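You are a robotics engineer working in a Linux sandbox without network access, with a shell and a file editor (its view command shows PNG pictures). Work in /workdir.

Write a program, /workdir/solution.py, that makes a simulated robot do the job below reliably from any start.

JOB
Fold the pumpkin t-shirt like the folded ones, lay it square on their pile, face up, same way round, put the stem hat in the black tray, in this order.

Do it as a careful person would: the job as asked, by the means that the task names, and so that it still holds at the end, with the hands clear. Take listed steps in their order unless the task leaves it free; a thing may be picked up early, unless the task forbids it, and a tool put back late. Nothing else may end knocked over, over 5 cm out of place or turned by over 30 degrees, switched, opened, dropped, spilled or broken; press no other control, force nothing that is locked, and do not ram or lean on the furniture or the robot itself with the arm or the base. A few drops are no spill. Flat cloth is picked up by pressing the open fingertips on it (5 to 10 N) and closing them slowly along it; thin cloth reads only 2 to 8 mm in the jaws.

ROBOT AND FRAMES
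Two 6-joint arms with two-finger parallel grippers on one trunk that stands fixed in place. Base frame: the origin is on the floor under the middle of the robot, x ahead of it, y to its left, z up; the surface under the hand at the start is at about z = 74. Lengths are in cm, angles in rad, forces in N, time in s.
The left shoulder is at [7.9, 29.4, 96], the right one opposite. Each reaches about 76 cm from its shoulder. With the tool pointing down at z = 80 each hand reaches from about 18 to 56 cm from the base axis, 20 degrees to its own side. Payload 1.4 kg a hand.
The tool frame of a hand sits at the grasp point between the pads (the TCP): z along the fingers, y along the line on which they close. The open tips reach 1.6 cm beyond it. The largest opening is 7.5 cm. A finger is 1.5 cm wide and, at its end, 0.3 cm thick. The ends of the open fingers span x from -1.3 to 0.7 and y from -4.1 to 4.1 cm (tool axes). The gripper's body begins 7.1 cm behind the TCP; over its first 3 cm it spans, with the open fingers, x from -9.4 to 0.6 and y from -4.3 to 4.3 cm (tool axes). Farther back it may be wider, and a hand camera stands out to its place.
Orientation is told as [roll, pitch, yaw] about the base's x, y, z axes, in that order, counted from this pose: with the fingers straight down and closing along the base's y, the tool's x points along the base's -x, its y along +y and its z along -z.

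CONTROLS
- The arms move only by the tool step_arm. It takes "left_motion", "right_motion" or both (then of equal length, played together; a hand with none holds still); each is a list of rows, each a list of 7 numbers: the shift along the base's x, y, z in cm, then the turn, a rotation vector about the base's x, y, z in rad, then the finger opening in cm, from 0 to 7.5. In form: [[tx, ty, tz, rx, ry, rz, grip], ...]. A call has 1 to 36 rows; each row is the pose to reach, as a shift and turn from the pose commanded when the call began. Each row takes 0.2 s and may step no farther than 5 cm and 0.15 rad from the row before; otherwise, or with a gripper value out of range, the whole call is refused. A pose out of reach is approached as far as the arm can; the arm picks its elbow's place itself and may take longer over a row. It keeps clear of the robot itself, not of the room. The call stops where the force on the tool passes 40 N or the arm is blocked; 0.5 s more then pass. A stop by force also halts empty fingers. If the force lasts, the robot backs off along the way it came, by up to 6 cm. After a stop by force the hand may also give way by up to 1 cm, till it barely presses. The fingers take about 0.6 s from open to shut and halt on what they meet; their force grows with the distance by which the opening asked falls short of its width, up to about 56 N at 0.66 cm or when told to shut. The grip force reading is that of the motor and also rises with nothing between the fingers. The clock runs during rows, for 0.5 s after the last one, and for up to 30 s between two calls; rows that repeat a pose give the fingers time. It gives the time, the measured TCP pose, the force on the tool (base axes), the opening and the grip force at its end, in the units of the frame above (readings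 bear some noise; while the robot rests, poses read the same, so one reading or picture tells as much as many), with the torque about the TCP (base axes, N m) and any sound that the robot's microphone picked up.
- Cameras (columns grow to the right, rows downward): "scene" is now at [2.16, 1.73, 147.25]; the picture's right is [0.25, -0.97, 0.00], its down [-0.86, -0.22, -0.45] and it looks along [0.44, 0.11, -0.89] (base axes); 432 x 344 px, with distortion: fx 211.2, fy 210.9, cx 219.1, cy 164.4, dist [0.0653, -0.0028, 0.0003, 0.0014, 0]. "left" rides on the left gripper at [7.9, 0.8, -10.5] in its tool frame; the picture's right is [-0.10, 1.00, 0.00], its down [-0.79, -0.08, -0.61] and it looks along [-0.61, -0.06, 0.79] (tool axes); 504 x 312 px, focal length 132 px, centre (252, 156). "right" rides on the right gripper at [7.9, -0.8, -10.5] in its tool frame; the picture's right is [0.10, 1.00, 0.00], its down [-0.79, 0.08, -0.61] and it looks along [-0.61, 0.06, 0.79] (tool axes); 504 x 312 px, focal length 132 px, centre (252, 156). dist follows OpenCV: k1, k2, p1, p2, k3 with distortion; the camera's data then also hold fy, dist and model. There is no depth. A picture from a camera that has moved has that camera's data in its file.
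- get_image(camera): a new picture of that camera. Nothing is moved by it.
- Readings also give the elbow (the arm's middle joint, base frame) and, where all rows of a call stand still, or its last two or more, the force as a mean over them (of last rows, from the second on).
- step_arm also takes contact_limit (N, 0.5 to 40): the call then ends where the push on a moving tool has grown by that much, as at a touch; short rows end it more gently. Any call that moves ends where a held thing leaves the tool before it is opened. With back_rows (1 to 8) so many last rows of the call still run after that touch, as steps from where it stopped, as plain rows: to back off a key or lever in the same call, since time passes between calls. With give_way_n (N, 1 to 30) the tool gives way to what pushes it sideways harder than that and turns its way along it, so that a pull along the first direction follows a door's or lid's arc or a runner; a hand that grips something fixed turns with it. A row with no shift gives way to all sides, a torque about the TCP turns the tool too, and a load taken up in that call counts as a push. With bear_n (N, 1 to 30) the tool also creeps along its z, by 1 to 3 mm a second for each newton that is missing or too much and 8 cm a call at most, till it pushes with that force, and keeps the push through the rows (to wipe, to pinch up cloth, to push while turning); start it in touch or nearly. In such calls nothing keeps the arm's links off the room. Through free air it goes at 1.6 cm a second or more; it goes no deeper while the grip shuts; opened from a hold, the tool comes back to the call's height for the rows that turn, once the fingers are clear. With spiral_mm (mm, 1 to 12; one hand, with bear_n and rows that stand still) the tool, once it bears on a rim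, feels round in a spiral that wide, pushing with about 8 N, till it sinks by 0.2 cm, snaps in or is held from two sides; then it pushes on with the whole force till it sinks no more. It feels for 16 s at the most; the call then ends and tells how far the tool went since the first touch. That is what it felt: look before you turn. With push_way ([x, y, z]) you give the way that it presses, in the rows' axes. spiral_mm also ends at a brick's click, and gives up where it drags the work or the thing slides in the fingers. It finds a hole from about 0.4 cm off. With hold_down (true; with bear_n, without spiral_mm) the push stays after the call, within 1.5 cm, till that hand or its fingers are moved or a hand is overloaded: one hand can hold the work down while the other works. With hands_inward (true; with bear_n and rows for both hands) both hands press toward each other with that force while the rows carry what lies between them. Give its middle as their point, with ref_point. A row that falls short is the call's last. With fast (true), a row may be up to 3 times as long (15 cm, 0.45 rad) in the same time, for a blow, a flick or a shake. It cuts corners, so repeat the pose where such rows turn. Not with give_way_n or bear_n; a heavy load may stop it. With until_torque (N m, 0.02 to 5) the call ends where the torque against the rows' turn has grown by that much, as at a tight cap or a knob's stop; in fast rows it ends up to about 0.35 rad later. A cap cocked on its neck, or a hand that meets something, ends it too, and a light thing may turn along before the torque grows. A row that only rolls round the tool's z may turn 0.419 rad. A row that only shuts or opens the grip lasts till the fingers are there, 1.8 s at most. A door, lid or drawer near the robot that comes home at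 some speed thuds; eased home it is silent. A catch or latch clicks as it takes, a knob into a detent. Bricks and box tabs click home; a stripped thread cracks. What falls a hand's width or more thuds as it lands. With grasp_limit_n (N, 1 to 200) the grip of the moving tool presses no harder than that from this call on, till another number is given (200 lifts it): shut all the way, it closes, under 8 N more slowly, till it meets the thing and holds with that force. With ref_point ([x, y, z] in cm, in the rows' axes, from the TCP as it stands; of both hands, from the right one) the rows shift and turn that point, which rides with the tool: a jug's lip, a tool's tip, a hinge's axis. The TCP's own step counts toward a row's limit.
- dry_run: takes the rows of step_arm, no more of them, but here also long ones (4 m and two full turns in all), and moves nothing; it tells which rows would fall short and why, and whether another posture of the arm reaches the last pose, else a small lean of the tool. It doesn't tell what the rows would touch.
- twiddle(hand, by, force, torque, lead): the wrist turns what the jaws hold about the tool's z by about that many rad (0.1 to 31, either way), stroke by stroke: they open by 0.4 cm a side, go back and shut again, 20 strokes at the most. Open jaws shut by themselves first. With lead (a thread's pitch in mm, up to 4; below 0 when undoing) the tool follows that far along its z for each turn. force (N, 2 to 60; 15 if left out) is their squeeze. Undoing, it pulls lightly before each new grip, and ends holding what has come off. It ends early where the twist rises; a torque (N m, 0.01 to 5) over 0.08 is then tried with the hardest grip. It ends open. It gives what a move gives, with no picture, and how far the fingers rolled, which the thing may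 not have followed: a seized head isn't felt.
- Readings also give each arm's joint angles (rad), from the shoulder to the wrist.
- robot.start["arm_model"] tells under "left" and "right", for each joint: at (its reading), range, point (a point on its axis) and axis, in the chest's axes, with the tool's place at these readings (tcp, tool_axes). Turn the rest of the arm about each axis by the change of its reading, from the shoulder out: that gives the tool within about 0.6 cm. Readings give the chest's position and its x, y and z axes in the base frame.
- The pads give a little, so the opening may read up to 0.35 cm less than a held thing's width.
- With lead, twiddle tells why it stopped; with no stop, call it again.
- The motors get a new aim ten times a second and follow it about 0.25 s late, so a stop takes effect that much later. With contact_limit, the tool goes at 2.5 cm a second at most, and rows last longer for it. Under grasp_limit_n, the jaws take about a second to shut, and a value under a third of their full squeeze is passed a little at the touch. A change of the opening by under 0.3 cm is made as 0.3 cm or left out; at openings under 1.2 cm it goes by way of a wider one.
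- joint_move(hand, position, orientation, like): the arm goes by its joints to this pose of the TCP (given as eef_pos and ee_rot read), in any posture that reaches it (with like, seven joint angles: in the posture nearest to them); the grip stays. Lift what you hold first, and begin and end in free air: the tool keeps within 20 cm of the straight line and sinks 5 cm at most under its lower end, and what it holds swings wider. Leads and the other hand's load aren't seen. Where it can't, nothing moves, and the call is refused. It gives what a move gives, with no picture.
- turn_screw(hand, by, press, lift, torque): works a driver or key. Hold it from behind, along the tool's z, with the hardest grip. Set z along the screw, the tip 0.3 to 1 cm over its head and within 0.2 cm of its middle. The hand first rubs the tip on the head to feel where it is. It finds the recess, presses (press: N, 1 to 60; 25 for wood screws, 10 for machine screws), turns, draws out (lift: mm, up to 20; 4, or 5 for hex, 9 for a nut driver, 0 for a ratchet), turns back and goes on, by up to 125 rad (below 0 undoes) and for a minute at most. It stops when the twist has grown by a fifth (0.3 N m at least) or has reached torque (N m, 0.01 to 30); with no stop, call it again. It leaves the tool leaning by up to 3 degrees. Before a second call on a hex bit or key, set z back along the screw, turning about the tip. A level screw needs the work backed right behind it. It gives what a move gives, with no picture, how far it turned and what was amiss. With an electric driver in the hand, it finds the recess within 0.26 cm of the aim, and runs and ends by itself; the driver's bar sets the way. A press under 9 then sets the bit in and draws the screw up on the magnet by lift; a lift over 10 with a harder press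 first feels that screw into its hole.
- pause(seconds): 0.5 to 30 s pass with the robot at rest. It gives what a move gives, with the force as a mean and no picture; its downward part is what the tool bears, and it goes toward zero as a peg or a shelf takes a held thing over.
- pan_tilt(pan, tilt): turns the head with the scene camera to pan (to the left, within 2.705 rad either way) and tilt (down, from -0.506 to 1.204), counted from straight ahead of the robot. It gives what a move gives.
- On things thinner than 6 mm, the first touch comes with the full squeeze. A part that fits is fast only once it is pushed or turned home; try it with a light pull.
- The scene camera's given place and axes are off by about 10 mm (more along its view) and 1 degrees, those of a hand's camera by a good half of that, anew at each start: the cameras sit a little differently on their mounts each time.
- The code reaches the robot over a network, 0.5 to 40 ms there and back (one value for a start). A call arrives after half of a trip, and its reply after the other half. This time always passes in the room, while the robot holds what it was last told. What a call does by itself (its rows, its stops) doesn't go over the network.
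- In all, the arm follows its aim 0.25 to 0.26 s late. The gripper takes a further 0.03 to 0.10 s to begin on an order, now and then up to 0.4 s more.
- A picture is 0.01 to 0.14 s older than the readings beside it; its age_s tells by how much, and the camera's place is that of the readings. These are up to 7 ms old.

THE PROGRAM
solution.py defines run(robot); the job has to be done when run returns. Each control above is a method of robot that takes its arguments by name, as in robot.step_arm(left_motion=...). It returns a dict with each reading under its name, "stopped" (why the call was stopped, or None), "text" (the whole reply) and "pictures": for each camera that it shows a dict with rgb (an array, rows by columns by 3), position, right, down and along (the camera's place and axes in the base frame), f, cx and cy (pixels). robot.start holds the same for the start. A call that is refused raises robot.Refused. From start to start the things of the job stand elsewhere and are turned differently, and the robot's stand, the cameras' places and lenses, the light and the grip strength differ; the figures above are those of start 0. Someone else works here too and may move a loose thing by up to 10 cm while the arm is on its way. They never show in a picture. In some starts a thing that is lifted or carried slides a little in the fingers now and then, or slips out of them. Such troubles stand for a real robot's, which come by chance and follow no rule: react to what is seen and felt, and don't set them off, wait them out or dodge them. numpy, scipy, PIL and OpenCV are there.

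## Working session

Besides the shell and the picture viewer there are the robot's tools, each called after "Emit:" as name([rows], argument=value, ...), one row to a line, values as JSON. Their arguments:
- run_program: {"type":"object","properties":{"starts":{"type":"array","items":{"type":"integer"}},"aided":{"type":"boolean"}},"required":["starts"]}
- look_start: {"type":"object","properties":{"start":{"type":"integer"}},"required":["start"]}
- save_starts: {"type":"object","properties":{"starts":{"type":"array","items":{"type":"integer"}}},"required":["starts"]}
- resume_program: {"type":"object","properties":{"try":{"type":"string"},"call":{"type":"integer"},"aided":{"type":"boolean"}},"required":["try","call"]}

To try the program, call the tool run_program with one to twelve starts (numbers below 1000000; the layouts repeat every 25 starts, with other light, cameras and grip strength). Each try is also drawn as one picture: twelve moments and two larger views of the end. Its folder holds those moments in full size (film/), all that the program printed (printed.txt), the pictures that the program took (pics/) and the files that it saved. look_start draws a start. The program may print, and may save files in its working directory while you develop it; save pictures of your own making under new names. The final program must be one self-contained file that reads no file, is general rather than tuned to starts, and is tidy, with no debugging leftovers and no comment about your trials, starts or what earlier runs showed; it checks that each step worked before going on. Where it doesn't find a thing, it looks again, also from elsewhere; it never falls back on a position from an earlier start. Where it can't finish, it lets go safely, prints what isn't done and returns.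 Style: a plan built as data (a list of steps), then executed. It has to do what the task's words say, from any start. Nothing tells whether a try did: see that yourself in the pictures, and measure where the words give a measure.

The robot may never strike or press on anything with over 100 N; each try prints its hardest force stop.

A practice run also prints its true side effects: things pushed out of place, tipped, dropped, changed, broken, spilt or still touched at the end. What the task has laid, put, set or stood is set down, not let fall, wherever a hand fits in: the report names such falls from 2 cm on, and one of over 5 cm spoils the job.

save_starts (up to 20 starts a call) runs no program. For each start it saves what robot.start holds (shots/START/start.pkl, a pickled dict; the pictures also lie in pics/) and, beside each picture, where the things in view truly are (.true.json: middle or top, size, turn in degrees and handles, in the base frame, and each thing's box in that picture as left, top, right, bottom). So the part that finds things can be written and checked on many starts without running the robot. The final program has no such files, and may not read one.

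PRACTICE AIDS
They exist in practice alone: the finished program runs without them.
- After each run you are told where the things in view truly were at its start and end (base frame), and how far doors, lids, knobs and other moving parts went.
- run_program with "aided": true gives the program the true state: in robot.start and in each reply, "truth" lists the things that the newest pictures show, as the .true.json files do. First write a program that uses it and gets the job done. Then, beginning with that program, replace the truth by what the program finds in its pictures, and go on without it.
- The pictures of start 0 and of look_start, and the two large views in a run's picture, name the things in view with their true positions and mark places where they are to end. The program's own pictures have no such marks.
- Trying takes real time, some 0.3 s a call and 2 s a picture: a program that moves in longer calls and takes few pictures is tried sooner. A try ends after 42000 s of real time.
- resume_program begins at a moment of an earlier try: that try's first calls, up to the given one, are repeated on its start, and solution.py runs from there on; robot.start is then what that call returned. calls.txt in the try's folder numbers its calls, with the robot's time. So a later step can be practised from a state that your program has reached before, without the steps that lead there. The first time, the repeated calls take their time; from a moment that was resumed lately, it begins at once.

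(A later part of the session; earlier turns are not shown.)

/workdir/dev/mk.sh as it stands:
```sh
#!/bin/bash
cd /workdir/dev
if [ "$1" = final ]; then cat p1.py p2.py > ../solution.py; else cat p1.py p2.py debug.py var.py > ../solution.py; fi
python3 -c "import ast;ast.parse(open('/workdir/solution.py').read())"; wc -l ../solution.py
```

```bash
cd /workdir; ls; cat dev/var.py; wc -l dev/p1.py dev/p2.py solution.py
```

```text
dev
pics
runs
shots
solution.py
start0
v
if START in (281, 250, 255): SLEEVE_ROCKING = 1.3
if START in (283, 259, 253): GRIP_DEPTH = 4.7
log('  > variant', SLEEVE_ROCKING, GRIP_DEPTH)
   641 dev/p1.py
   723 dev/p2.py
  1466 solution.py
  2830 total
```

```bash
cd /workdir/dev; cat p2.py
```

```text
# ---------------------------------------------------------------- handling cloth

@dataclass
class Pinch:
    """Where and how a hand is to pinch up the edge of a cloth."""
    edge: np.ndarray        # a point of the edge
    inward: np.ndarray      # the way from there into the cloth
    axes: np.ndarray
    outline: np.ndarray     # to know the cloth by in the hand's pictures
    depth: float            # how far inside the edge the inner finger lands
    margin: float = 1.4     # how far outside it the outer finger lands
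    thickness: float = 0.3
    rocking: float = 0.0    # degrees a cm of closing, to keep the outer finger down beside a stack
    leader: str = None      # the hand that judges the sideways place from above, if there are two
    push_back: float = None  # where layers lie stacked: how far to take back one that is in the way
    floor: float = TABLE    # the table's height there, as the hand reads it
    shift: np.ndarray = field(default_factory=lambda: np.zeros(3))  # as the hand's camera finds it

    def pose(self, above, opening=None):
        middle = self.edge + self.shift + self.inward * (self.depth - self.margin) / 2
        return Pose(at_height(middle, self.floor + self.thickness + above), self.axes,
                    opening or min(self.depth + self.margin, 7.5))

    def sight(self, picture, **window):
        shift, fit = match(picture, self.outline + self.shift, self.edge + self.shift,
                           (self.floor, self.floor + self.thickness), **window)
        if fit < 0.5:
            raise Trouble("the cloth is not where it was seen")
        return shift

    def left_behind(self, picture):
        spot = self.edge + self.shift + 0.7 * self.inward
        return TopView(picture, self.floor + 0.2, spot, 0.8, 0.1).orange().mean() > 0.5


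def closing(start, inward, rocking):
    """Rows that sweep the outer finger in while the inner one stays where it is."""
    count = np.ceil(start.grip / 0.8)
    sweeps = start.grip * np.clip(np.arange(count + 4) / count, 0, 1)
    return [Pose(start.tip + inward * (sweep + 0.3 * (sweep == start.grip)) / 2,
                 leaned(start.axes, -inward, rocking * sweep), start.grip - sweep) for sweep in sweeps]


def sight_from_above(job, pinches, **window):
    shifts = {hand: pinch.sight(job.eyes.from_hand(hand), **window) for hand, pinch in pinches.items()}
    for hand, pinch in pinches.items():
        led = shifts.get(pinch.leader or hand, np.zeros(3))
        pinch.shift = pinch.shift + led + pinch.inward * ((shifts[hand] - led) @ pinch.inward)


def land_on_edges(job, pinches, force):
    """Set the open fingers down astride the edges, and again where the cameras show them off."""
    arms = job.arms
    arms.settle({hand: [pinch.pose(3, 5.5)] for hand, pinch in pinches.items()}, step=4)
    sight_from_above(job, pinches)
    arms.settle({hand: [pinch.pose(2.5), pinch.pose(1.1)] for hand, pinch in pinches.items()})
    off = list(pinches)
    for tries_left in (2, 1, 0):
        arms.press(off, force)
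        for hand in off:
            pinch = pinches[hand]
            pinch.floor = arms.pose(hand).finger_tips()[:, 2].min()
            pinch.shift = pinch.shift + pinch.sight(job.eyes.from_hand(hand))
        aims = arms.apart({hand: pinch.pose(0).tip + arms.lag(hand) for hand, pinch in pinches.items()})
        misses = {}
        for hand, aim in aims.items():
            short, aside = Frame(arms.aim[hand].tip, heading(pinches[hand].inward)).local(aim)
            if not (-0.6 < short < 0.35 and abs(aside) < 0.4 * len(pinches) + 0.3):
                misses[hand] = (aim - arms.aim[hand].tip) * LEVEL
        if not (misses and tries_left):
            return
        clear = {hand: (SAG - arms.lag(hand)[2] + 1.5) * UP for hand in misses}
        arms.nudge({hand: [clear[hand], clear[hand] + miss, clear[hand] + miss - 0.7 * UP]
                    for hand, miss in misses.items()})
        off = list(misses)


def missed_layers(job, pinches):
    """Raise the pinched edges for a look under them. Gives the hands that left the lowest layer lying."""
    raised = {hand: 1.7 * UP + 1.5 * pinch.inward for hand, pinch in pinches.items()}
    job.arms.nudge({hand: [shift] * 2 for hand, shift in raised.items()})
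    missed = [hand for hand, pinch in pinches.items() if pinch.left_behind(job.eyes.from_hand(hand))]
    job.arms.nudge({hand: [(hand in missed) * pinch.push_back * pinch.inward - raised[hand]]
                    for hand, pinch in pinches.items()})
    return missed


def pinch_up(job, pinches, force):
    """Pinch up edges of the cloth. Gives the pose in which each hand shut."""
    arms, shut = job.arms, {}
    for hand, pinch in pinches.items():
        pinch.floor = table_reading(hand, pinch.edge)
    arms.come({hand: pinch.pose(8, 5.5) for hand, pinch in pinches.items()})
    sight_from_above(job, pinches, size=7, search=5.5)
    for _ in range(4):
        land_on_edges(job, pinches, force)
        arms.bear({hand: closing(arms.aim[hand], pinch.inward, pinch.rocking)
                   for hand, pinch in pinches.items()}, force)
        shut.update({hand: arms.pose(hand) for hand in pinches})
        arms.lift({hand: UP + 0.3 * pinch.inward for hand, pinch in pinches.items()})
        stacked = {hand: pinch for hand, pinch in pinches.items()
                   if arms.holds(hand) and pinch.push_back is not None}
        missed = missed_layers(job, stacked) if stacked else []
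        pinches = {hand: pinch for hand, pinch in pinches.items() if hand in missed or not arms.holds(hand)}
        if not pinches:
            return shut
        arms.move({hand: [Pose(grip=5.5)] * 3 for hand in pinches})
        for hand, pinch in pinches.items():
            pinch.depth += 0.2
            pinch.axes = leaned(pinch.axes, -pinch.inward, 3 if hand in missed else -2)
    raise Trouble("the fingers do not get hold of the cloth")


def release(arms, hands, onward, way):
    """Open a little along a way of (on, up, opening, lean back), so that the edge falls flat."""
    paths = {}
    for hand in hands:
        tip, axes, _ = arms.aim[hand]
        path = [Pose(tip + on * onward + up * UP, leaned(axes, -onward, back), grip) for on, up, grip, back in way]
        paths[hand] = path + [Pose(path[-1].tip - 4 * path[-1].axes[:, 2])]
    arms.move(paths, step=1.5)


def dropping(stroke):
    return [(0.3, 0, 1.5, 0), (0.8, 0, 2.5, 0), (stroke, 0.5, 2.5, 0), (stroke, 2, 2.5, 0)]


def wiping(stroke):
    return [(0.3, 0, 1.5, 0), (0.8, -0.3, 2.5, 2), (2, -0.8, 2.5, 8), (stroke, -0.8, 2.5, 18),
            (stroke + 0.5, 2, 2.5, 18)]


def check_hold(arms, hands):
    if not all(arms.holds(hand) for hand in hands):
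        raise Trouble("the cloth slipped out of the fingers")


def swing(arms, hand, end, axes, height, bow=np.zeros((5, 3))):
    """Carry a pinched edge over in an arc, bowed sideways by the given offsets."""
    start, way = arms.pose(hand), []
    for share in np.linspace(0, 1, 15)[1:]:
        tip = (start.tip + (end - start.tip) * (1 - np.cos(np.pi * share)) / 2
               + UP * (height * np.sin(np.pi * share) + arms.lag(hand)[2])
               + [np.interp(share, (0, 0.3, 0.55, 0.8, 1), offsets) for offsets in bow.T])
        way.append(Pose(tip, blend(arms.aim[hand].axes, axes, min(1, 2 * share))))
    arms.move({hand: way + way[-1:]}, step=2.6, turn=0.13)
    check_hold(arms, [hand])


class Pair:
    """Both hands side by side, each at its own distance from the axis of a frame on the table.

    The arms read a place differently, so each has its own copy of the frame. The arm nearer to its
    shoulder is the stiffer and truer one: it leads sideways, and the other keeps a held edge taut.
    """

    def __init__(self, job, frames, aside, gap):
        self.arms, self.eyes = job.arms, job.eyes
        self.frames, self.aside, self.gap = frames, aside, gap

    @property
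    def leader(self):
        return nearer_hand(self.frames["left"].origin)

    @property
    def frame(self):
        return self.frames[self.leader]

    def shift(self, by):
        self.frames = {hand: frame.shifted(by) for hand, frame in self.frames.items()}

    def carry(self, way, step=2.5):
        """Go along a way of (u, height, pitch)."""
        paths, across = {hand: [] for hand in SIDES}, self.frame.v
        for u, z, pitch in way:
            tips = {hand: self.frames[hand].at(u, self.aside[hand], z) + self.arms.lag(hand) for hand in SIDES}
            for hand, side in SIDES.items():
                tip = tips[hand] + (table_reading(hand, tips[hand]) - TABLE) * UP
                if hand != self.leader:
                    tip = tip + across * ((tips[self.leader] - tip) @ across + side * self.gap)
                paths[hand].append(Pose(tip, paired(hand, tip, self.frame.deg, pitch)))
        self.arms.move(paths, step=step, turn=0.13)

    def sight(self, outline, corner, thickness, **window):
        """Move the frames to where the hand cameras find an outline, each by the corner on its side."""
        shifts = {}
        for hand, side in SIDES.items():
            frame = self.frames[hand]
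            spot = frame.at(corner[0], side * corner[1])
            floor = table_reading(hand, spot)
            shift, fit = match(self.eyes.from_hand(hand), frame.polygon(outline), spot,
                               (floor, floor + thickness), **window)
            if fit > 0.5:
                shifts[hand] = shift
        for hand in SIDES:
            shift = shifts.get(hand, next(iter(shifts.values()), np.zeros(3)))
            self.frames[hand] = self.frames[hand].shifted(shift)

    def take_more(self, depth, force):
        """With the outer fingers left at the held edge, step over the layers behind it and shut again."""
        def pose(hand, tilt, opening):
            outer = self.arms.aim[hand].tip + 0.3 * inward
            across = np.cos(np.radians(tilt)) * inward + np.sin(np.radians(tilt)) * UP
            return Pose(outer + across * opening / 2, paired(hand, outer, self.frame.deg, -tilt), opening)

        inward = self.frame.u
        way = [(34, share * depth) for share in (0, 0, 0.33, 0.66, 1, 1)] + [(16, depth)]
        self.arms.move({hand: [pose(hand, *each) for each in way] for hand in SIDES}, turn=0.1)
        self.arms.press(SIDES, force)
        self.arms.bear({hand: closing(self.arms.aim[hand], inward, 3) for hand in SIDES}, force)
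        self.arms.lift(dict.fromkeys(SIDES, UP + 0.3 * inward))
        self.shift(depth * inward)

    def let_fall(self, way):
        release(self.arms, SIDES, self.frame.u, way)
        self.arms.nudge({hand: [6 * side * self.frame.v + 3 * UP - 3 * self.frame.u]
                         for hand, side in SIDES.items()})


def take_edge(job, frame, outline, spot, force, tilt, **settings):
    """Pinch up an edge that runs across a frame, at a spot (u, v) and at its mirror image."""
    leader = nearer_hand(frame.origin)
    edges = {hand: frame.at(spot[0], side * spot[1]) for hand, side in SIDES.items()}
    pinches = {hand: Pinch(edge, frame.u, paired(hand, edge, frame.deg, -tilt), frame.polygon(outline),
                           leader=leader, **settings) for hand, edge in edges.items()}
    for hand, side in SIDES.items():
        if hand != leader:
            pinches[hand].shift = -side * SPREAD * frame.v
    shut = pinch_up(job, pinches, force)
    frames = {hand: frame.shifted(pinch.shift) for hand, pinch in pinches.items()}
    aside = {hand: frames[hand].local(shut[hand].tip)[1] for hand in SIDES}
    return Pair(job, frames, aside, distance(shut["left"].tip, shut["right"].tip) + STRETCH)


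def drag(arms, starts, ways, force, catch_ups=0):
    """Press the open fingers on the cloth and take it along ways of (shift, tool axes)."""
    arms.come({hand: start.raised(6) for hand, start in starts.items()})
    arms.settle({hand: [start.raised(1.4)] for hand, start in starts.items()})
    arms.press(list(starts), force)
    goals = {hand: arms.pose(hand).tip + way[-1][0] for hand, way in ways.items()}
    pressing = {"step": 0.8, "turn": 0.13, "bear_n": force, "push_way": [0, 0, -1]}
    arms.move({hand: [Pose(arms.aim[hand].tip + shift, axes) for shift, axes in way + way[-1:]]
               for hand, way in ways.items()}, **pressing)
    for _ in range(catch_ups):
        behind = {hand: [(goal - arms.pose(hand).tip) * LEVEL] * 2 for hand, goal in goals.items()}
        if np.linalg.norm(list(behind.values()), axis=-1).max() > 0.4:
            arms.nudge(behind, **pressing)
    arms.lift(dict.fromkeys(starts, 3 * UP))
    arms.nudge({hand: [UP - 4 * arms.aim[hand].axes[:, 2]] for hand in starts})


def slide(arms, frames, height, shift, by, force):
    """Shift and turn folded cloth with a hand on either side, ahead of its middle so as to pull it."""
    starts, ways, aside = {}, {}, PAIR_GAP / 2 + 0.3
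    for hand, side in SIDES.items():
        frame = frames[hand]
        first, last = Frame(frame.origin, frame.deg - by / 2), Frame(frame.origin + shift, frame.deg + by / 2)
        ahead = np.clip(1.5 * shift @ frame.u, -2.5, 2.5)
        tip, end = first.at(ahead, side * aside, height), last.at(ahead, side * (aside + 0.2), height)
        starts[hand] = Pose(tip, paired(hand, tip, first.deg), 2)
        ways[hand] = [(end - tip, paired(hand, end, last.deg))]
    drag(arms, starts, ways, force, catch_ups=3)


def crosswise(hand, tip, yaw):
    """Tool axes that close across a heading, leaning back to reach, or forward to clear the plate."""
    forward = (PLATE_EDGE + 10.5 - tip[0]) * 4.5
    if forward > 0:
        return leaned(upright(yaw), direction(yaw), min(forward, 33))
    return least_lean(hand, tip, yaw, -direction(yaw))


# ---------------------------------------------------------------- the steps

HALF_WIDTH = 9.0                            # of the folded shirt
SLEEVE_GRIP, SLEEVE_ARC, SLEEVE_DROP = (29.6, 22.5), 6.6, {1: 2.8, -1: 3.8}
SLEEVE_BOW = (0, -3, -2, 2, 1.5)            # toward the hem first, so that its corner goes over too
SLEEVE_TRAVEL = {("left", 1): (-1.1, 19.8), ("left", -1): (-1.3, 20.1), ("right", -1): (-2.5, 19.5)}
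SLEEVE_ROCKING = 0
EASY_REACH = {"left": 53.5, "right": 62.5}  # to the right sleeve's tip, and to where that tip is to go
SPREAD = 1.5                                # how much farther apart hands side by side are than they read
STRETCH = 3.0                               # how much farther apart they aim than they hold an edge
HEM_CLEAR = 25.3                            # the least x at which hands side by side can work
HEM_APEX, HEM_SHORT, HEM_DROP = (20.5, 19.5), 5.7, 2.4
TURN = 190
SHOULDER_GRIP, GRIP_DEPTH = (0.3, 5.8), 6.9
ALL_LAYERS = 0.52                           # the least that shoulders and hem together read in the jaws
LAY_START, LAY_ASIDE, LAY_DROP = -12.3, -0.9, 6.5
FACE_PLACE = -0.5                           # of the print, beyond the pile's, when their edges match best


class Job:
    """The robot, and what its scene camera has shown so far."""
< truncated lines 296-395 >
...ge, hand = shirt.at(u, side * v), "left" if side > 0 else min(SIDES, key=overreach(job).get)
    pinch = Pinch(edge, -side * shirt.v, crosswise(hand, edge, shirt.deg), shirt.polygon(shirt_outline()), 2.3,
                  rocking=SLEEVE_ROCKING * (side < 0 and hand == "left"))
    shut = pinch_up(job, {hand: pinch}, 5)[hand]
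    if side > 0:
        job.bias = job.bias + pinch.shift
    onward, across = SLEEVE_TRAVEL[hand, side]
    end = shut.tip + onward * shirt.u + across * pinch.inward
    end[2] = table_reading(hand, end) + SLEEVE_DROP[side]
    farthest, axes = end + max(SLEEVE_BOW) * shirt.u, pinch.axes
    if not reaches(hand, farthest, axes):
        axes = least_lean(hand, farthest, shirt.deg, spare=2.5)
    swing(job.arms, hand, end, axes, SLEEVE_ARC, np.outer(SLEEVE_BOW, shirt.u))
    for most in (2.6, 1.5, 1):
        excess = job.hem_width() - HALF_WIDTH - (HEM_CORNER[1] if side > 0 else HALF_WIDTH)
        if excess < 0.4:
            break
        job.arms.nudge({hand: [min(excess, most) * (0.6 * shirt.u + 0.8 * pinch.inward)] * 2}, step=0.8)
    release(job.arms, [hand], pinch.inward, dropping(3.5))


def hem_is_clear(job):
    return (job.shirt.origin + job.bias)[0] > HEM_CLEAR - 1.2


def pull_out(job):
    pull(job, (35.3, 0), HEM_CLEAR + 0.5 - (job.shirt.origin + job.bias)[0])


def stray_corners(job):
    """The hem's corners that stand out beyond the straight line of their side's fold."""
    strays = []
    for side in (1, -1):
        line = np.polyfit(*np.array([job.outermost(side, u - 1, u + 1) for u in range(17, 35, 2)]).T, 1)
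        u, v = job.outermost(side, last=12)
        if side * (v - np.polyval(line, u)) > 2.2 or side * v > HALF_WIDTH + 3:
            strays.append((side, (u, v)))
    return strays


def tuck(job, side, point):
    """Turn in a point that sticks out on one side."""
    shirt, (u, v) = job.shirt.shifted(job.bias), point
    edge, across = shirt.at(max(u, 1.5), v), -side * shirt.v
    hand = nearer_hand(shirt.at(u, v / 2))
    pinch = Pinch(edge, across, crosswise(hand, edge, shirt.deg), job.cloth.outline + job.bias, 2.3)
    shut = pinch_up(job, {hand: pinch}, 5)[hand]
    if u < 12:
        end, height = shirt.at(1.5, side * 5.3) + pinch.shift, 5
    else:
        excess = side * v - HALF_WIDTH
        end, height = shut.tip + (2 * excess - 4.5) * across, 0.6 * excess
    end[2] = table_reading(hand, end) + 2
    swing(job.arms, hand, end, crosswise(hand, end, shirt.deg), height)
    release(job.arms, [hand], across, dropping(2))


def tuck_corner(job):
    tuck(job, *stray_corners(job)[0])
    job.see_shirt()


def fold_across(job):
    """Lift the hem till the shirt slides within reach, then lay it just short of the collar."""
    shirt = job.shirt.shifted(job.bias)
    left, right = (job.outermost(side, last=3)[1] for side in (1, -1))
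    hem, half = shirt.shifted(shirt.v * (left + right) / 2), (left - right) / 2 + 0.2
    pair = take_edge(job, hem, [(0, half), (20, half), (20, -half), (0, -half)], (0, half - 2.4), 6,
                     tilt=9, depth=2.4, thickness=0.7, push_back=0)
    job.bias = job.bias + pair.frame.origin - hem.origin
    pair.shift(shirt.origin - hem.origin)
    back = HEM_APEX[0] - pair.frame.origin[0]
    pair.carry([(2.5, 6, 0), (1.5, 11, -5), (back, HEM_APEX[1], -10)])
    check_hold(job.arms, SIDES)
    pair.shift(pair.frame.u * (back + 44.5 - HEM_APEX[1] - NAPE[0]))
    end = NAPE[0] - HEM_SHORT
    for stop, search in (((end - 10, 13, -5), 5.0), ((end - 3.5, 5.2, 0), 3.0)):
        pair.carry([stop])
        pair.sight(shirt_outline((1, -1)), (38.5, 7.5), 0.6, size=search + 1, search=search)
    pair.carry([(end - 1.5, HEM_DROP + 0.8, 0)] + [(end, HEM_DROP, 0)] * 2, 2)
    pair.let_fall(dropping(2))


def is_packet(job):
    job.see_packet()
    return job.cloth.length < 26


def is_turned(job):
    """The end with the sloping shoulders, which is the less filled one, faces the robot."""
    u, _ = job.cloth.frame.local(job.cloth.points)
    return job.turned and np.sum(u < u.min() + 2) < 1.2 * np.sum(u > u.max() - 2)


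def turn_packet(job):
    """Press on the packet's middle and turn it on the table; it stays a little behind the hand."""
    packet = job.cloth.frame.shifted(job.bias)
    by = -TURN - packet.deg
    yaw = heading(packet.origin - SHOULDER["left"]) - by / 2
    shift = vec(41, job.pile.centre[1] + job.bias[1] + 31.5, TABLE) - packet.origin
    way = [(shift * share, upright(yaw + by * share)) for share in (0.25, 0.5, 0.75, 1)]
    drag(job.arms, {"left": Pose(packet.at(0, 0, 2), upright(yaw), 7.4)}, {"left": way}, 10)
    job.turned = True
    job.arms.move({"left": [Pose(job.arms.aim["left"].tip + 3 * UP, upright(yaw + by / 2))]})
    job.see_packet()


def is_straight(job):
    return abs(job.cloth.frame.deg) < 10 + 4 * job.attempts


def straighten_packet(job):
    frame = Frame(job.cloth.frame.origin + job.bias, 0)
    slide(job.arms, dict.fromkeys(SIDES, frame), 2, np.zeros(3), -1.1 * job.cloth.frame.deg, 5)
    job.see_packet()


def measure_pile(job):
    """Find the pile's far corners with the hands where they will end up laying the shirt."""
    job.pile = job.eyes.find("pile", lambda picture: find_pile(picture, job.pile.centre))
    frame = job.pile.frame.shifted(job.bias + job.pile.frame.u)
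    pair = Pair(job, dict.fromkeys(SIDES, frame), {hand: 6.5 * side for hand, side in SIDES.items()}, 12)
    spots = {hand: frame.at(2, 8 * side, 12) for hand, side in SIDES.items()}
    job.arms.come({hand: Pose(tip, paired(hand, tip, frame.deg), 4) for hand, tip in spots.items()})
    for _ in range(2):
        pair.carry([(4.5, LAY_DROP + 0.7, 8)], 4)
        pair.sight(PILE_OUTLINE, (8.5, 7.5), PILE_HEIGHT - 0.5)
    job.pile_frames = pair.frames
    job.arms.rise(SIDES, 88)


def take_packet(job):
    """Gather the shoulders, which stick out from under the hem, into one grip with the hem."""
    packet, length = job.cloth.frame.shifted(job.bias), job.cloth.length
    outline = [(NECK_POINT[0] - u, v) for u, v in shirt_outline((1, -1))]
    job.gathered = depth = GRIP_DEPTH + np.clip(0.9 * (length - 21), -0.9, 0.7)
    margin = min(0.3, 7.5 - depth)
    job.pair = take_edge(job, packet.shifted(-packet.u * (length / 2 + 0.5)), outline, SHOULDER_GRIP, 6,
                         tilt=24 - 2.5 * (depth + margin), rocking=2.5, depth=depth, margin=margin,
                         push_back=1.5)
    if not all(job.arms.holds(hand, ALL_LAYERS) for hand in SIDES):
        job.pair.take_more(2.8, 6)
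        job.gathered += 2.8
    job.pair.carry([(8, 5, 0)])
    check_hold(job.arms, SIDES)


def lay_on_pile(job):
    """Let the packet hang from its open end, and lay it over away from the robot."""
    pair = job.pair
    pair.carry([(9.5, 11, 0), (11, 16, 0), (12, 20, -5), (12, 22, -5)])
    start = max(LAY_START, PLATE_EDGE + 2.3 - job.pile_frames["right"].origin[0])
    aside, run = LAY_ASIDE - 0.3 * (start - LAY_START), job.cloth.length - job.gathered + 1.1
    pair.frames = {hand: frame.shifted(aside * frame.v) for hand, frame in job.pile_frames.items()}
    pair.carry([(start + 5, 22, -5), (start, 21, -3)])
    check_hold(job.arms, SIDES)
    for curve in ([(0, 0.7, 3), (0.15, 0.62, 3), (0.45, 0.48, 3), (0.77, 0.22, 5)],
                  [(0.95, 0.05, 8), (1, 0, 8), (1, 0, 8)]):
        pair.carry([(start + on * run, LAY_DROP + up * run, pitch) for on, up, pitch in curve], 2)
    pair.let_fall(wiping(job.gathered + 0.4))


def is_square(job):
    """The shirt's print lies over the place where that of the pile showed."""
    def finder(picture):
        stack = nearest(cloth_patches(picture, LAID_HEIGHT), job.pile.centre)
        if stack and stack.shows_face:
            frame, likeness = match_face(job.pile, stack)
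            return (frame, stack.boxed(0)) if likeness > 0.7 else None

    face, stack = job.eyes.find("shirt's face", finder)
    if stack.fill < 0.92 and stack.width > 22:
        raise Trouble("a part of the shirt hangs off the pile")
    job.laid, pile, slack = face.shifted(-FACE_PLACE * face.u), job.pile.frame, 1 + 0.3 * job.attempts
    return distance(job.laid.origin, pile.origin) < 1.1 * slack and abs(job.laid.deg - pile.deg) < 4.5 * slack


def square_up(job):
    shift, by = job.pile.frame.origin - job.laid.origin, job.pile.frame.deg - job.laid.deg
    frames = {hand: frame.shifted(-shift) for hand, frame in job.pile_frames.items()}
    slide(job.arms, frames, LAID_HEIGHT, 1.1 * shift, 1.1 * by, 4)


def stem_grip(job, hand, place, leans=range(20, 50, 2)):
    """The tool's axes and lean for holding the hat at a place, with its camera clear of the pile."""
    straight = heading(place - SHOULDER[hand])
    for swerve in sorted(range(-60, 61, 10), key=abs):
        for lean in leans:
            axes = leaned(upright(straight + swerve), -direction(straight + swerve), lean)
            tip = on_stem(place, axes).tip
            camera = tip + axes @ CAMERA_CORNER
            beside = np.abs(job.pile_frames[hand].local(camera)).max() > HALF_WIDTH + 6
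            if reaches(hand, tip, axes) and (beside or camera[2] > place[2] + LAID_HEIGHT + 1.3):
                return axes, lean
    return None, None


def on_stem(place, axes, grip=None, onward=0.0):
    beyond, height = STEM_GRIP
    return Pose(place + (beyond + onward) * unit(axes[:, 2] * LEVEL) + height * UP, axes, grip)


def hover_over_hat(job, hand):
    """Close in on the hat by the hand's camera, following it if it has been moved."""
    hat = job.hat + job.bias
    axes, lean = stem_grip(job, hand, hat)
    job.arms.come({hand: on_stem(hat, axes, 7).raised(12)})
    for height in (12, 4.5, 4.5, 4.5, 4.5):
        job.arms.settle({hand: [on_stem(hat, axes).raised(height)] * 2})
        seen = find_hat(job.eyes.from_hand(hand), hat, close=True)
        if seen is None:
            raise Trouble("the hat is not where it was seen")
        moved, hat = distance(seen, hat), seen
        if height < 12 and moved < 0.8:
            break
        if moved > 2.5:
            axes, lean = stem_grip(job, hand, hat)
            if axes is None:
                raise Trouble(f"the hat is out of the {hand} hand's reach")
    return hat, axes, lean


def take_hat(job, hand, hat, axes):
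    """Take the hat by its stem. Gives how much higher than planned the fingers hold it."""
    arms = job.arms
    arms.settle({hand: [on_stem(hat, axes, 5.5).raised(1.5)]})
    for onward in (0, 0.6, -0.6):
        grip = on_stem(hat, axes, 5.5, onward)
        arms.arrive(hand, grip)
        arms.move({hand: [Pose(grip=0)]}, grasp_limit_n=15)
        higher = arms.pose(hand).tip[2] - grip.tip[2]
        arms.nudge({hand: [HAT_CARRY * UP]}, step=1.5)
        if arms.holds(hand, 0.5):
            return higher
        arms.move({hand: [Pose(grip=5.5)] * 3})
    raise Trouble("the fingers missed the hat")


def move_hat(job):
    """Set the hat in the tray or, with the left hand, down where the right one reaches it."""
    arms = job.arms
    hand = next((hand for hand in ("right", "left") if stem_grip(job, hand, job.hat + job.bias)[1]), None)
    if hand is None:
        raise Trouble("the hat is out of reach")
    hat, axes, lean = hover_over_hat(job, hand)
    place, floor = (job.tray.origin + job.bias, TRAY_FLOOR) if hand == "right" else (HANDOVER, 0)
    place = at_height(place, hat[2] + table_reading(hand, place) - table_reading(hand, hat))
    end_axes, _ = stem_grip(job, hand, place, [lean])
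    if end_axes is None:
        raise Trouble("the tray is out of reach")
    down = floor + take_hat(job, hand, hat, axes)
    for within in (12, 3):
        arms.settle({hand: [on_stem(place, end_axes).raised(down + HAT_CARRY)]}, step=2, turn=0.1)
        tray = hand == "right" and find_tray(job.eyes.from_hand(hand), place, within)
        if tray:
            place = at_height(tray.origin, place[2])
    if not arms.holds(hand, 0.5):
        raise Trouble("the hat slipped out of the fingers")
    arms.settle({hand: [on_stem(place, end_axes).raised(down + 2)]}, step=2)
    arms.settle({hand: [on_stem(place, end_axes).raised(down - 0.2)] * 2}, step=0.7)
    arms.move({hand: [Pose(grip=5)] * 3}, grasp_limit_n=200)
    arms.nudge({hand: [4 * UP, 13 * UP]})


def hat_is_in_tray(job):
    job.tray = job.eyes.find("tray", find_tray)
    job.hat = job.eyes.find("hat", lambda picture: find_hat(picture, job.tray.origin))
    return np.abs(job.tray.local(job.hat)).max() < 2.8


# ---------------------------------------------------------------- the plan

Step = namedtuple("Step", "name act done tries", defaults=(None, 2))

PLAN = [
    Step("find the shirt and the pile", survey),
    Step("check the hand cameras", calibrate),
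    Step("fold the left side in", partial(fold_side, side=1), partial(side_is_in, side=1), 3),
    Step("draw the right sleeve within easy reach", draw_nearer),
    Step("fold the right side in", partial(fold_side, side=-1), partial(side_is_in, side=-1), 3),
    Step("pull the hem clear of the robot", pull_out, hem_is_clear, 3),
    Step("turn the hem corners in", tuck_corner, lambda job: not stray_corners(job), 3),
    Step("fold the hem up to the collar", fold_across, is_packet),
    Step("turn the folded shirt round", turn_packet, is_turned),
    Step("set it straight", straighten_packet, is_straight, 3),
    Step("measure the pile", measure_pile),
    Step("take the folded shirt by its open end", take_packet),
    Step("lay it on the pile", lay_on_pile, tries=1),
    Step("set it square on the pile", square_up, is_square, 3),
    Step("put the hat in the tray", move_hat, hat_is_in_tray, 6),
]


def let_go(arms):
    """Set down whatever the hands hold, open them and raise them."""
    holding = [hand for hand in SIDES if arms.holds(hand)]
    if holding:
        arms.move({hand: [Pose(at_height(arms.aim[hand].tip, TABLE + 2))] for hand in holding},
                  contact_limit=10)
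        arms.move({hand: [Pose(grip=5)] * 3 for hand in holding}, grasp_limit_n=200)
    arms.rise(SIDES, 88)


def carry_out(job, step):
    """Act till the step's check finds it done; a step without one checks itself as it goes."""
    for attempts in range(step.tries + 1):
        job.attempts = attempts
        try:
            if step.done and step.done(job):
                return True
            if attempts < step.tries:
                step.act(job)
                if not step.done:
                    return True
        except (Trouble, job.arms.robot.Refused) as trouble:
            print(f"Trouble in '{step.name}': {trouble}")
            with suppress(Trouble, job.arms.robot.Refused):
                let_go(job.arms)
    return False


def run(robot):
    job = Job(robot)
    for index, step in enumerate(PLAN):
        if not carry_out(job, step):
            print("Not done:", "; ".join(step.name for step in PLAN[index:]))
            break
    with suppress(Trouble, robot.Refused):
        job.arms.park()
```

```bash
cd /workdir/dev; cp p1.py old_p1_31.py; cp p2.py old_p2_31.py; cp var.py old_var_31.py; ./mk.sh; sed -n 290,400p p2.py
```

```text
1466 ../solution.py
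LAY_START, LAY_ASIDE, LAY_DROP = -12.3, -0.9, 6.5
FACE_PLACE = -0.5                           # of the print, beyond the pile's, when their edges match best


class Job:
    """The robot, and what its scene camera has shown so far."""

    def __init__(self, robot):
        self.arms = Arms(robot)
        self.eyes = Eyes(robot, self.arms)
        self.attempts = 0           # at the present step
        self.bias = np.zeros(3)     # from where the scene camera sees a thing to where the hands find it
        self.shirt = None           # frame of the shirt, at the middle of its hem
        self.cloth = None           # the patch that it covers
        self.scale = 1.0            # from widths in the scene camera's pictures to true ones
        self.turned = False
        self.pile = None            # the patch of the pile
        self.pile_frames = None     # where each hand finds the pile
        self.pair = None            # the hands, while they hold the folded shirt
        self.gathered = None        # how much of its length they have gathered up
        self.laid = None            # frame of the shirt on the pile
        self.tray = self.hat = None

    def see_shirt(self):
        """Find the shirt again, whichever of its sides are folded in by now."""
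        def finder(picture):
            patch = nearest(cloth_patches(picture, 0.5), self.shirt.at(20, 0))
            if patch is None or patch.area < 450:
                return None
            frame, share = max((fit_outline(picture, patch, shirt_outline(folded), self.shirt)
                                for folded in ((), (1,), (1, -1))), key=lambda fit: fit[1])
            return (frame, patch) if share > 0.4 else None

        self.shirt, self.cloth = self.eyes.find("shirt", finder)

    def hem_width(self):
        """The shirt's width near its hem, which shows past an arm that holds a sleeve."""
        patch = nearest(cloth_patches(self.eyes.picture("scene"), 0.5), self.shirt.at(12, 0))
        return self.scale * width_near_hem(self.shirt, patch) if patch else 0

    def see_packet(self):
        def finder(picture):
            patches = [patch for patch in cloth_patches(picture, 1.3)
                       if distance(patch.centre, self.pile.centre) > 12]
            patch = nearest(patches, self.cloth.centre)
            return patch and patch.boxed(20)

        self.cloth = self.eyes.find("shirt", finder)

    def outermost(self, side, first=-5, last=45):
        """The point (u, v) of the shirt's edge that lies farthest to one side, in a stretch of u."""
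        u, v = self.shirt.local(self.cloth.outline)
        index = np.argmax(np.where((first < u) & (u < last), side * v, -99))
        return u[index], v[index]


def survey(job):
    job.shirt, job.cloth = job.eyes.find("shirt", find_spread_shirt)
    job.scale = 2 * HEM_CORNER[1] / width_near_hem(job.shirt, job.cloth)
    job.pile = job.eyes.find("pile", lambda picture: find_pile(picture, job.cloth.centre))


def calibrate(job):
    """Over the bright shirt the dark finger tips show where each hand's camera sits."""
    spots = {hand: job.shirt.at(11, 9 * side, 7) for hand, side in SIDES.items()}
    job.arms.come({hand: Pose(tip, least_lean(hand, tip, 0), 5.5) for hand, tip in spots.items()})
    for hand in SIDES:
        error = mount_error(job.eyes.picture(hand), job.arms.pose(hand))
        if error is not None:
            job.eyes.mount[hand] = error


def side_is_in(job, side):
    job.see_shirt()
    return side * job.outermost(side, first=14)[1] < HALF_WIDTH + 4.5


def overreach(job):
    """By how much the fold of the right side lies beyond each hand's easy reach."""
    (u, v), shirt = SLEEVE_GRIP, job.shirt.shifted(job.bias)
    spots = {"left": shirt.at(u, -v), "right": shirt.at(u, 0)}
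    return {hand: reach(hand, spot) - EASY_REACH[hand] for hand, spot in spots.items()}


def pull(job, spot, by):
    """Press on the shirt at a spot (u, v) and draw it along its length."""
    shirt = job.shirt.shifted(job.bias)
    tip, shift = shirt.at(*spot, 0.6), by * shirt.u
    axes = crosswise("left", tip + shift, shirt.deg)
    drag(job.arms, {"left": Pose(tip, axes, 4.5)}, {"left": [(shift, axes)]}, 6)
    job.shirt = job.shirt.shifted(shift)
    job.see_shirt()


def draw_nearer(job):
    room = job.eyes.find("mat", partial(room_before_hem, shirt=job.shirt))
    if min(overreach(job).values()) > 0.5 and room > 1.2:
        pull(job, (5, -1), -room - 0.4)


def fold_side(job, side):
    """Take the sleeve by its tip over to the middle; the whole side follows it."""
    if side * job.outermost(side)[1] < SLEEVE_TIP[1] - 3:
        return tuck(job, side, job.outermost(side, first=14))
    (u, v), shirt = SLEEVE_GRIP, job.shirt.shifted(job.bias)
    edge, hand = shirt.at(u, side * v), "left" if side > 0 else min(SIDES, key=overreach(job).get)
    pinch = Pinch(edge, -side * shirt.v, crosswise(hand, edge, shirt.deg), shirt.polygon(shirt_outline()), 2.3,
                  rocking=SLEEVE_ROCKING * (side < 0 and hand == "left"))
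    shut = pinch_up(job, {hand: pinch}, 5)[hand]
    if side > 0:
        job.bias = job.bias + pinch.shift
```

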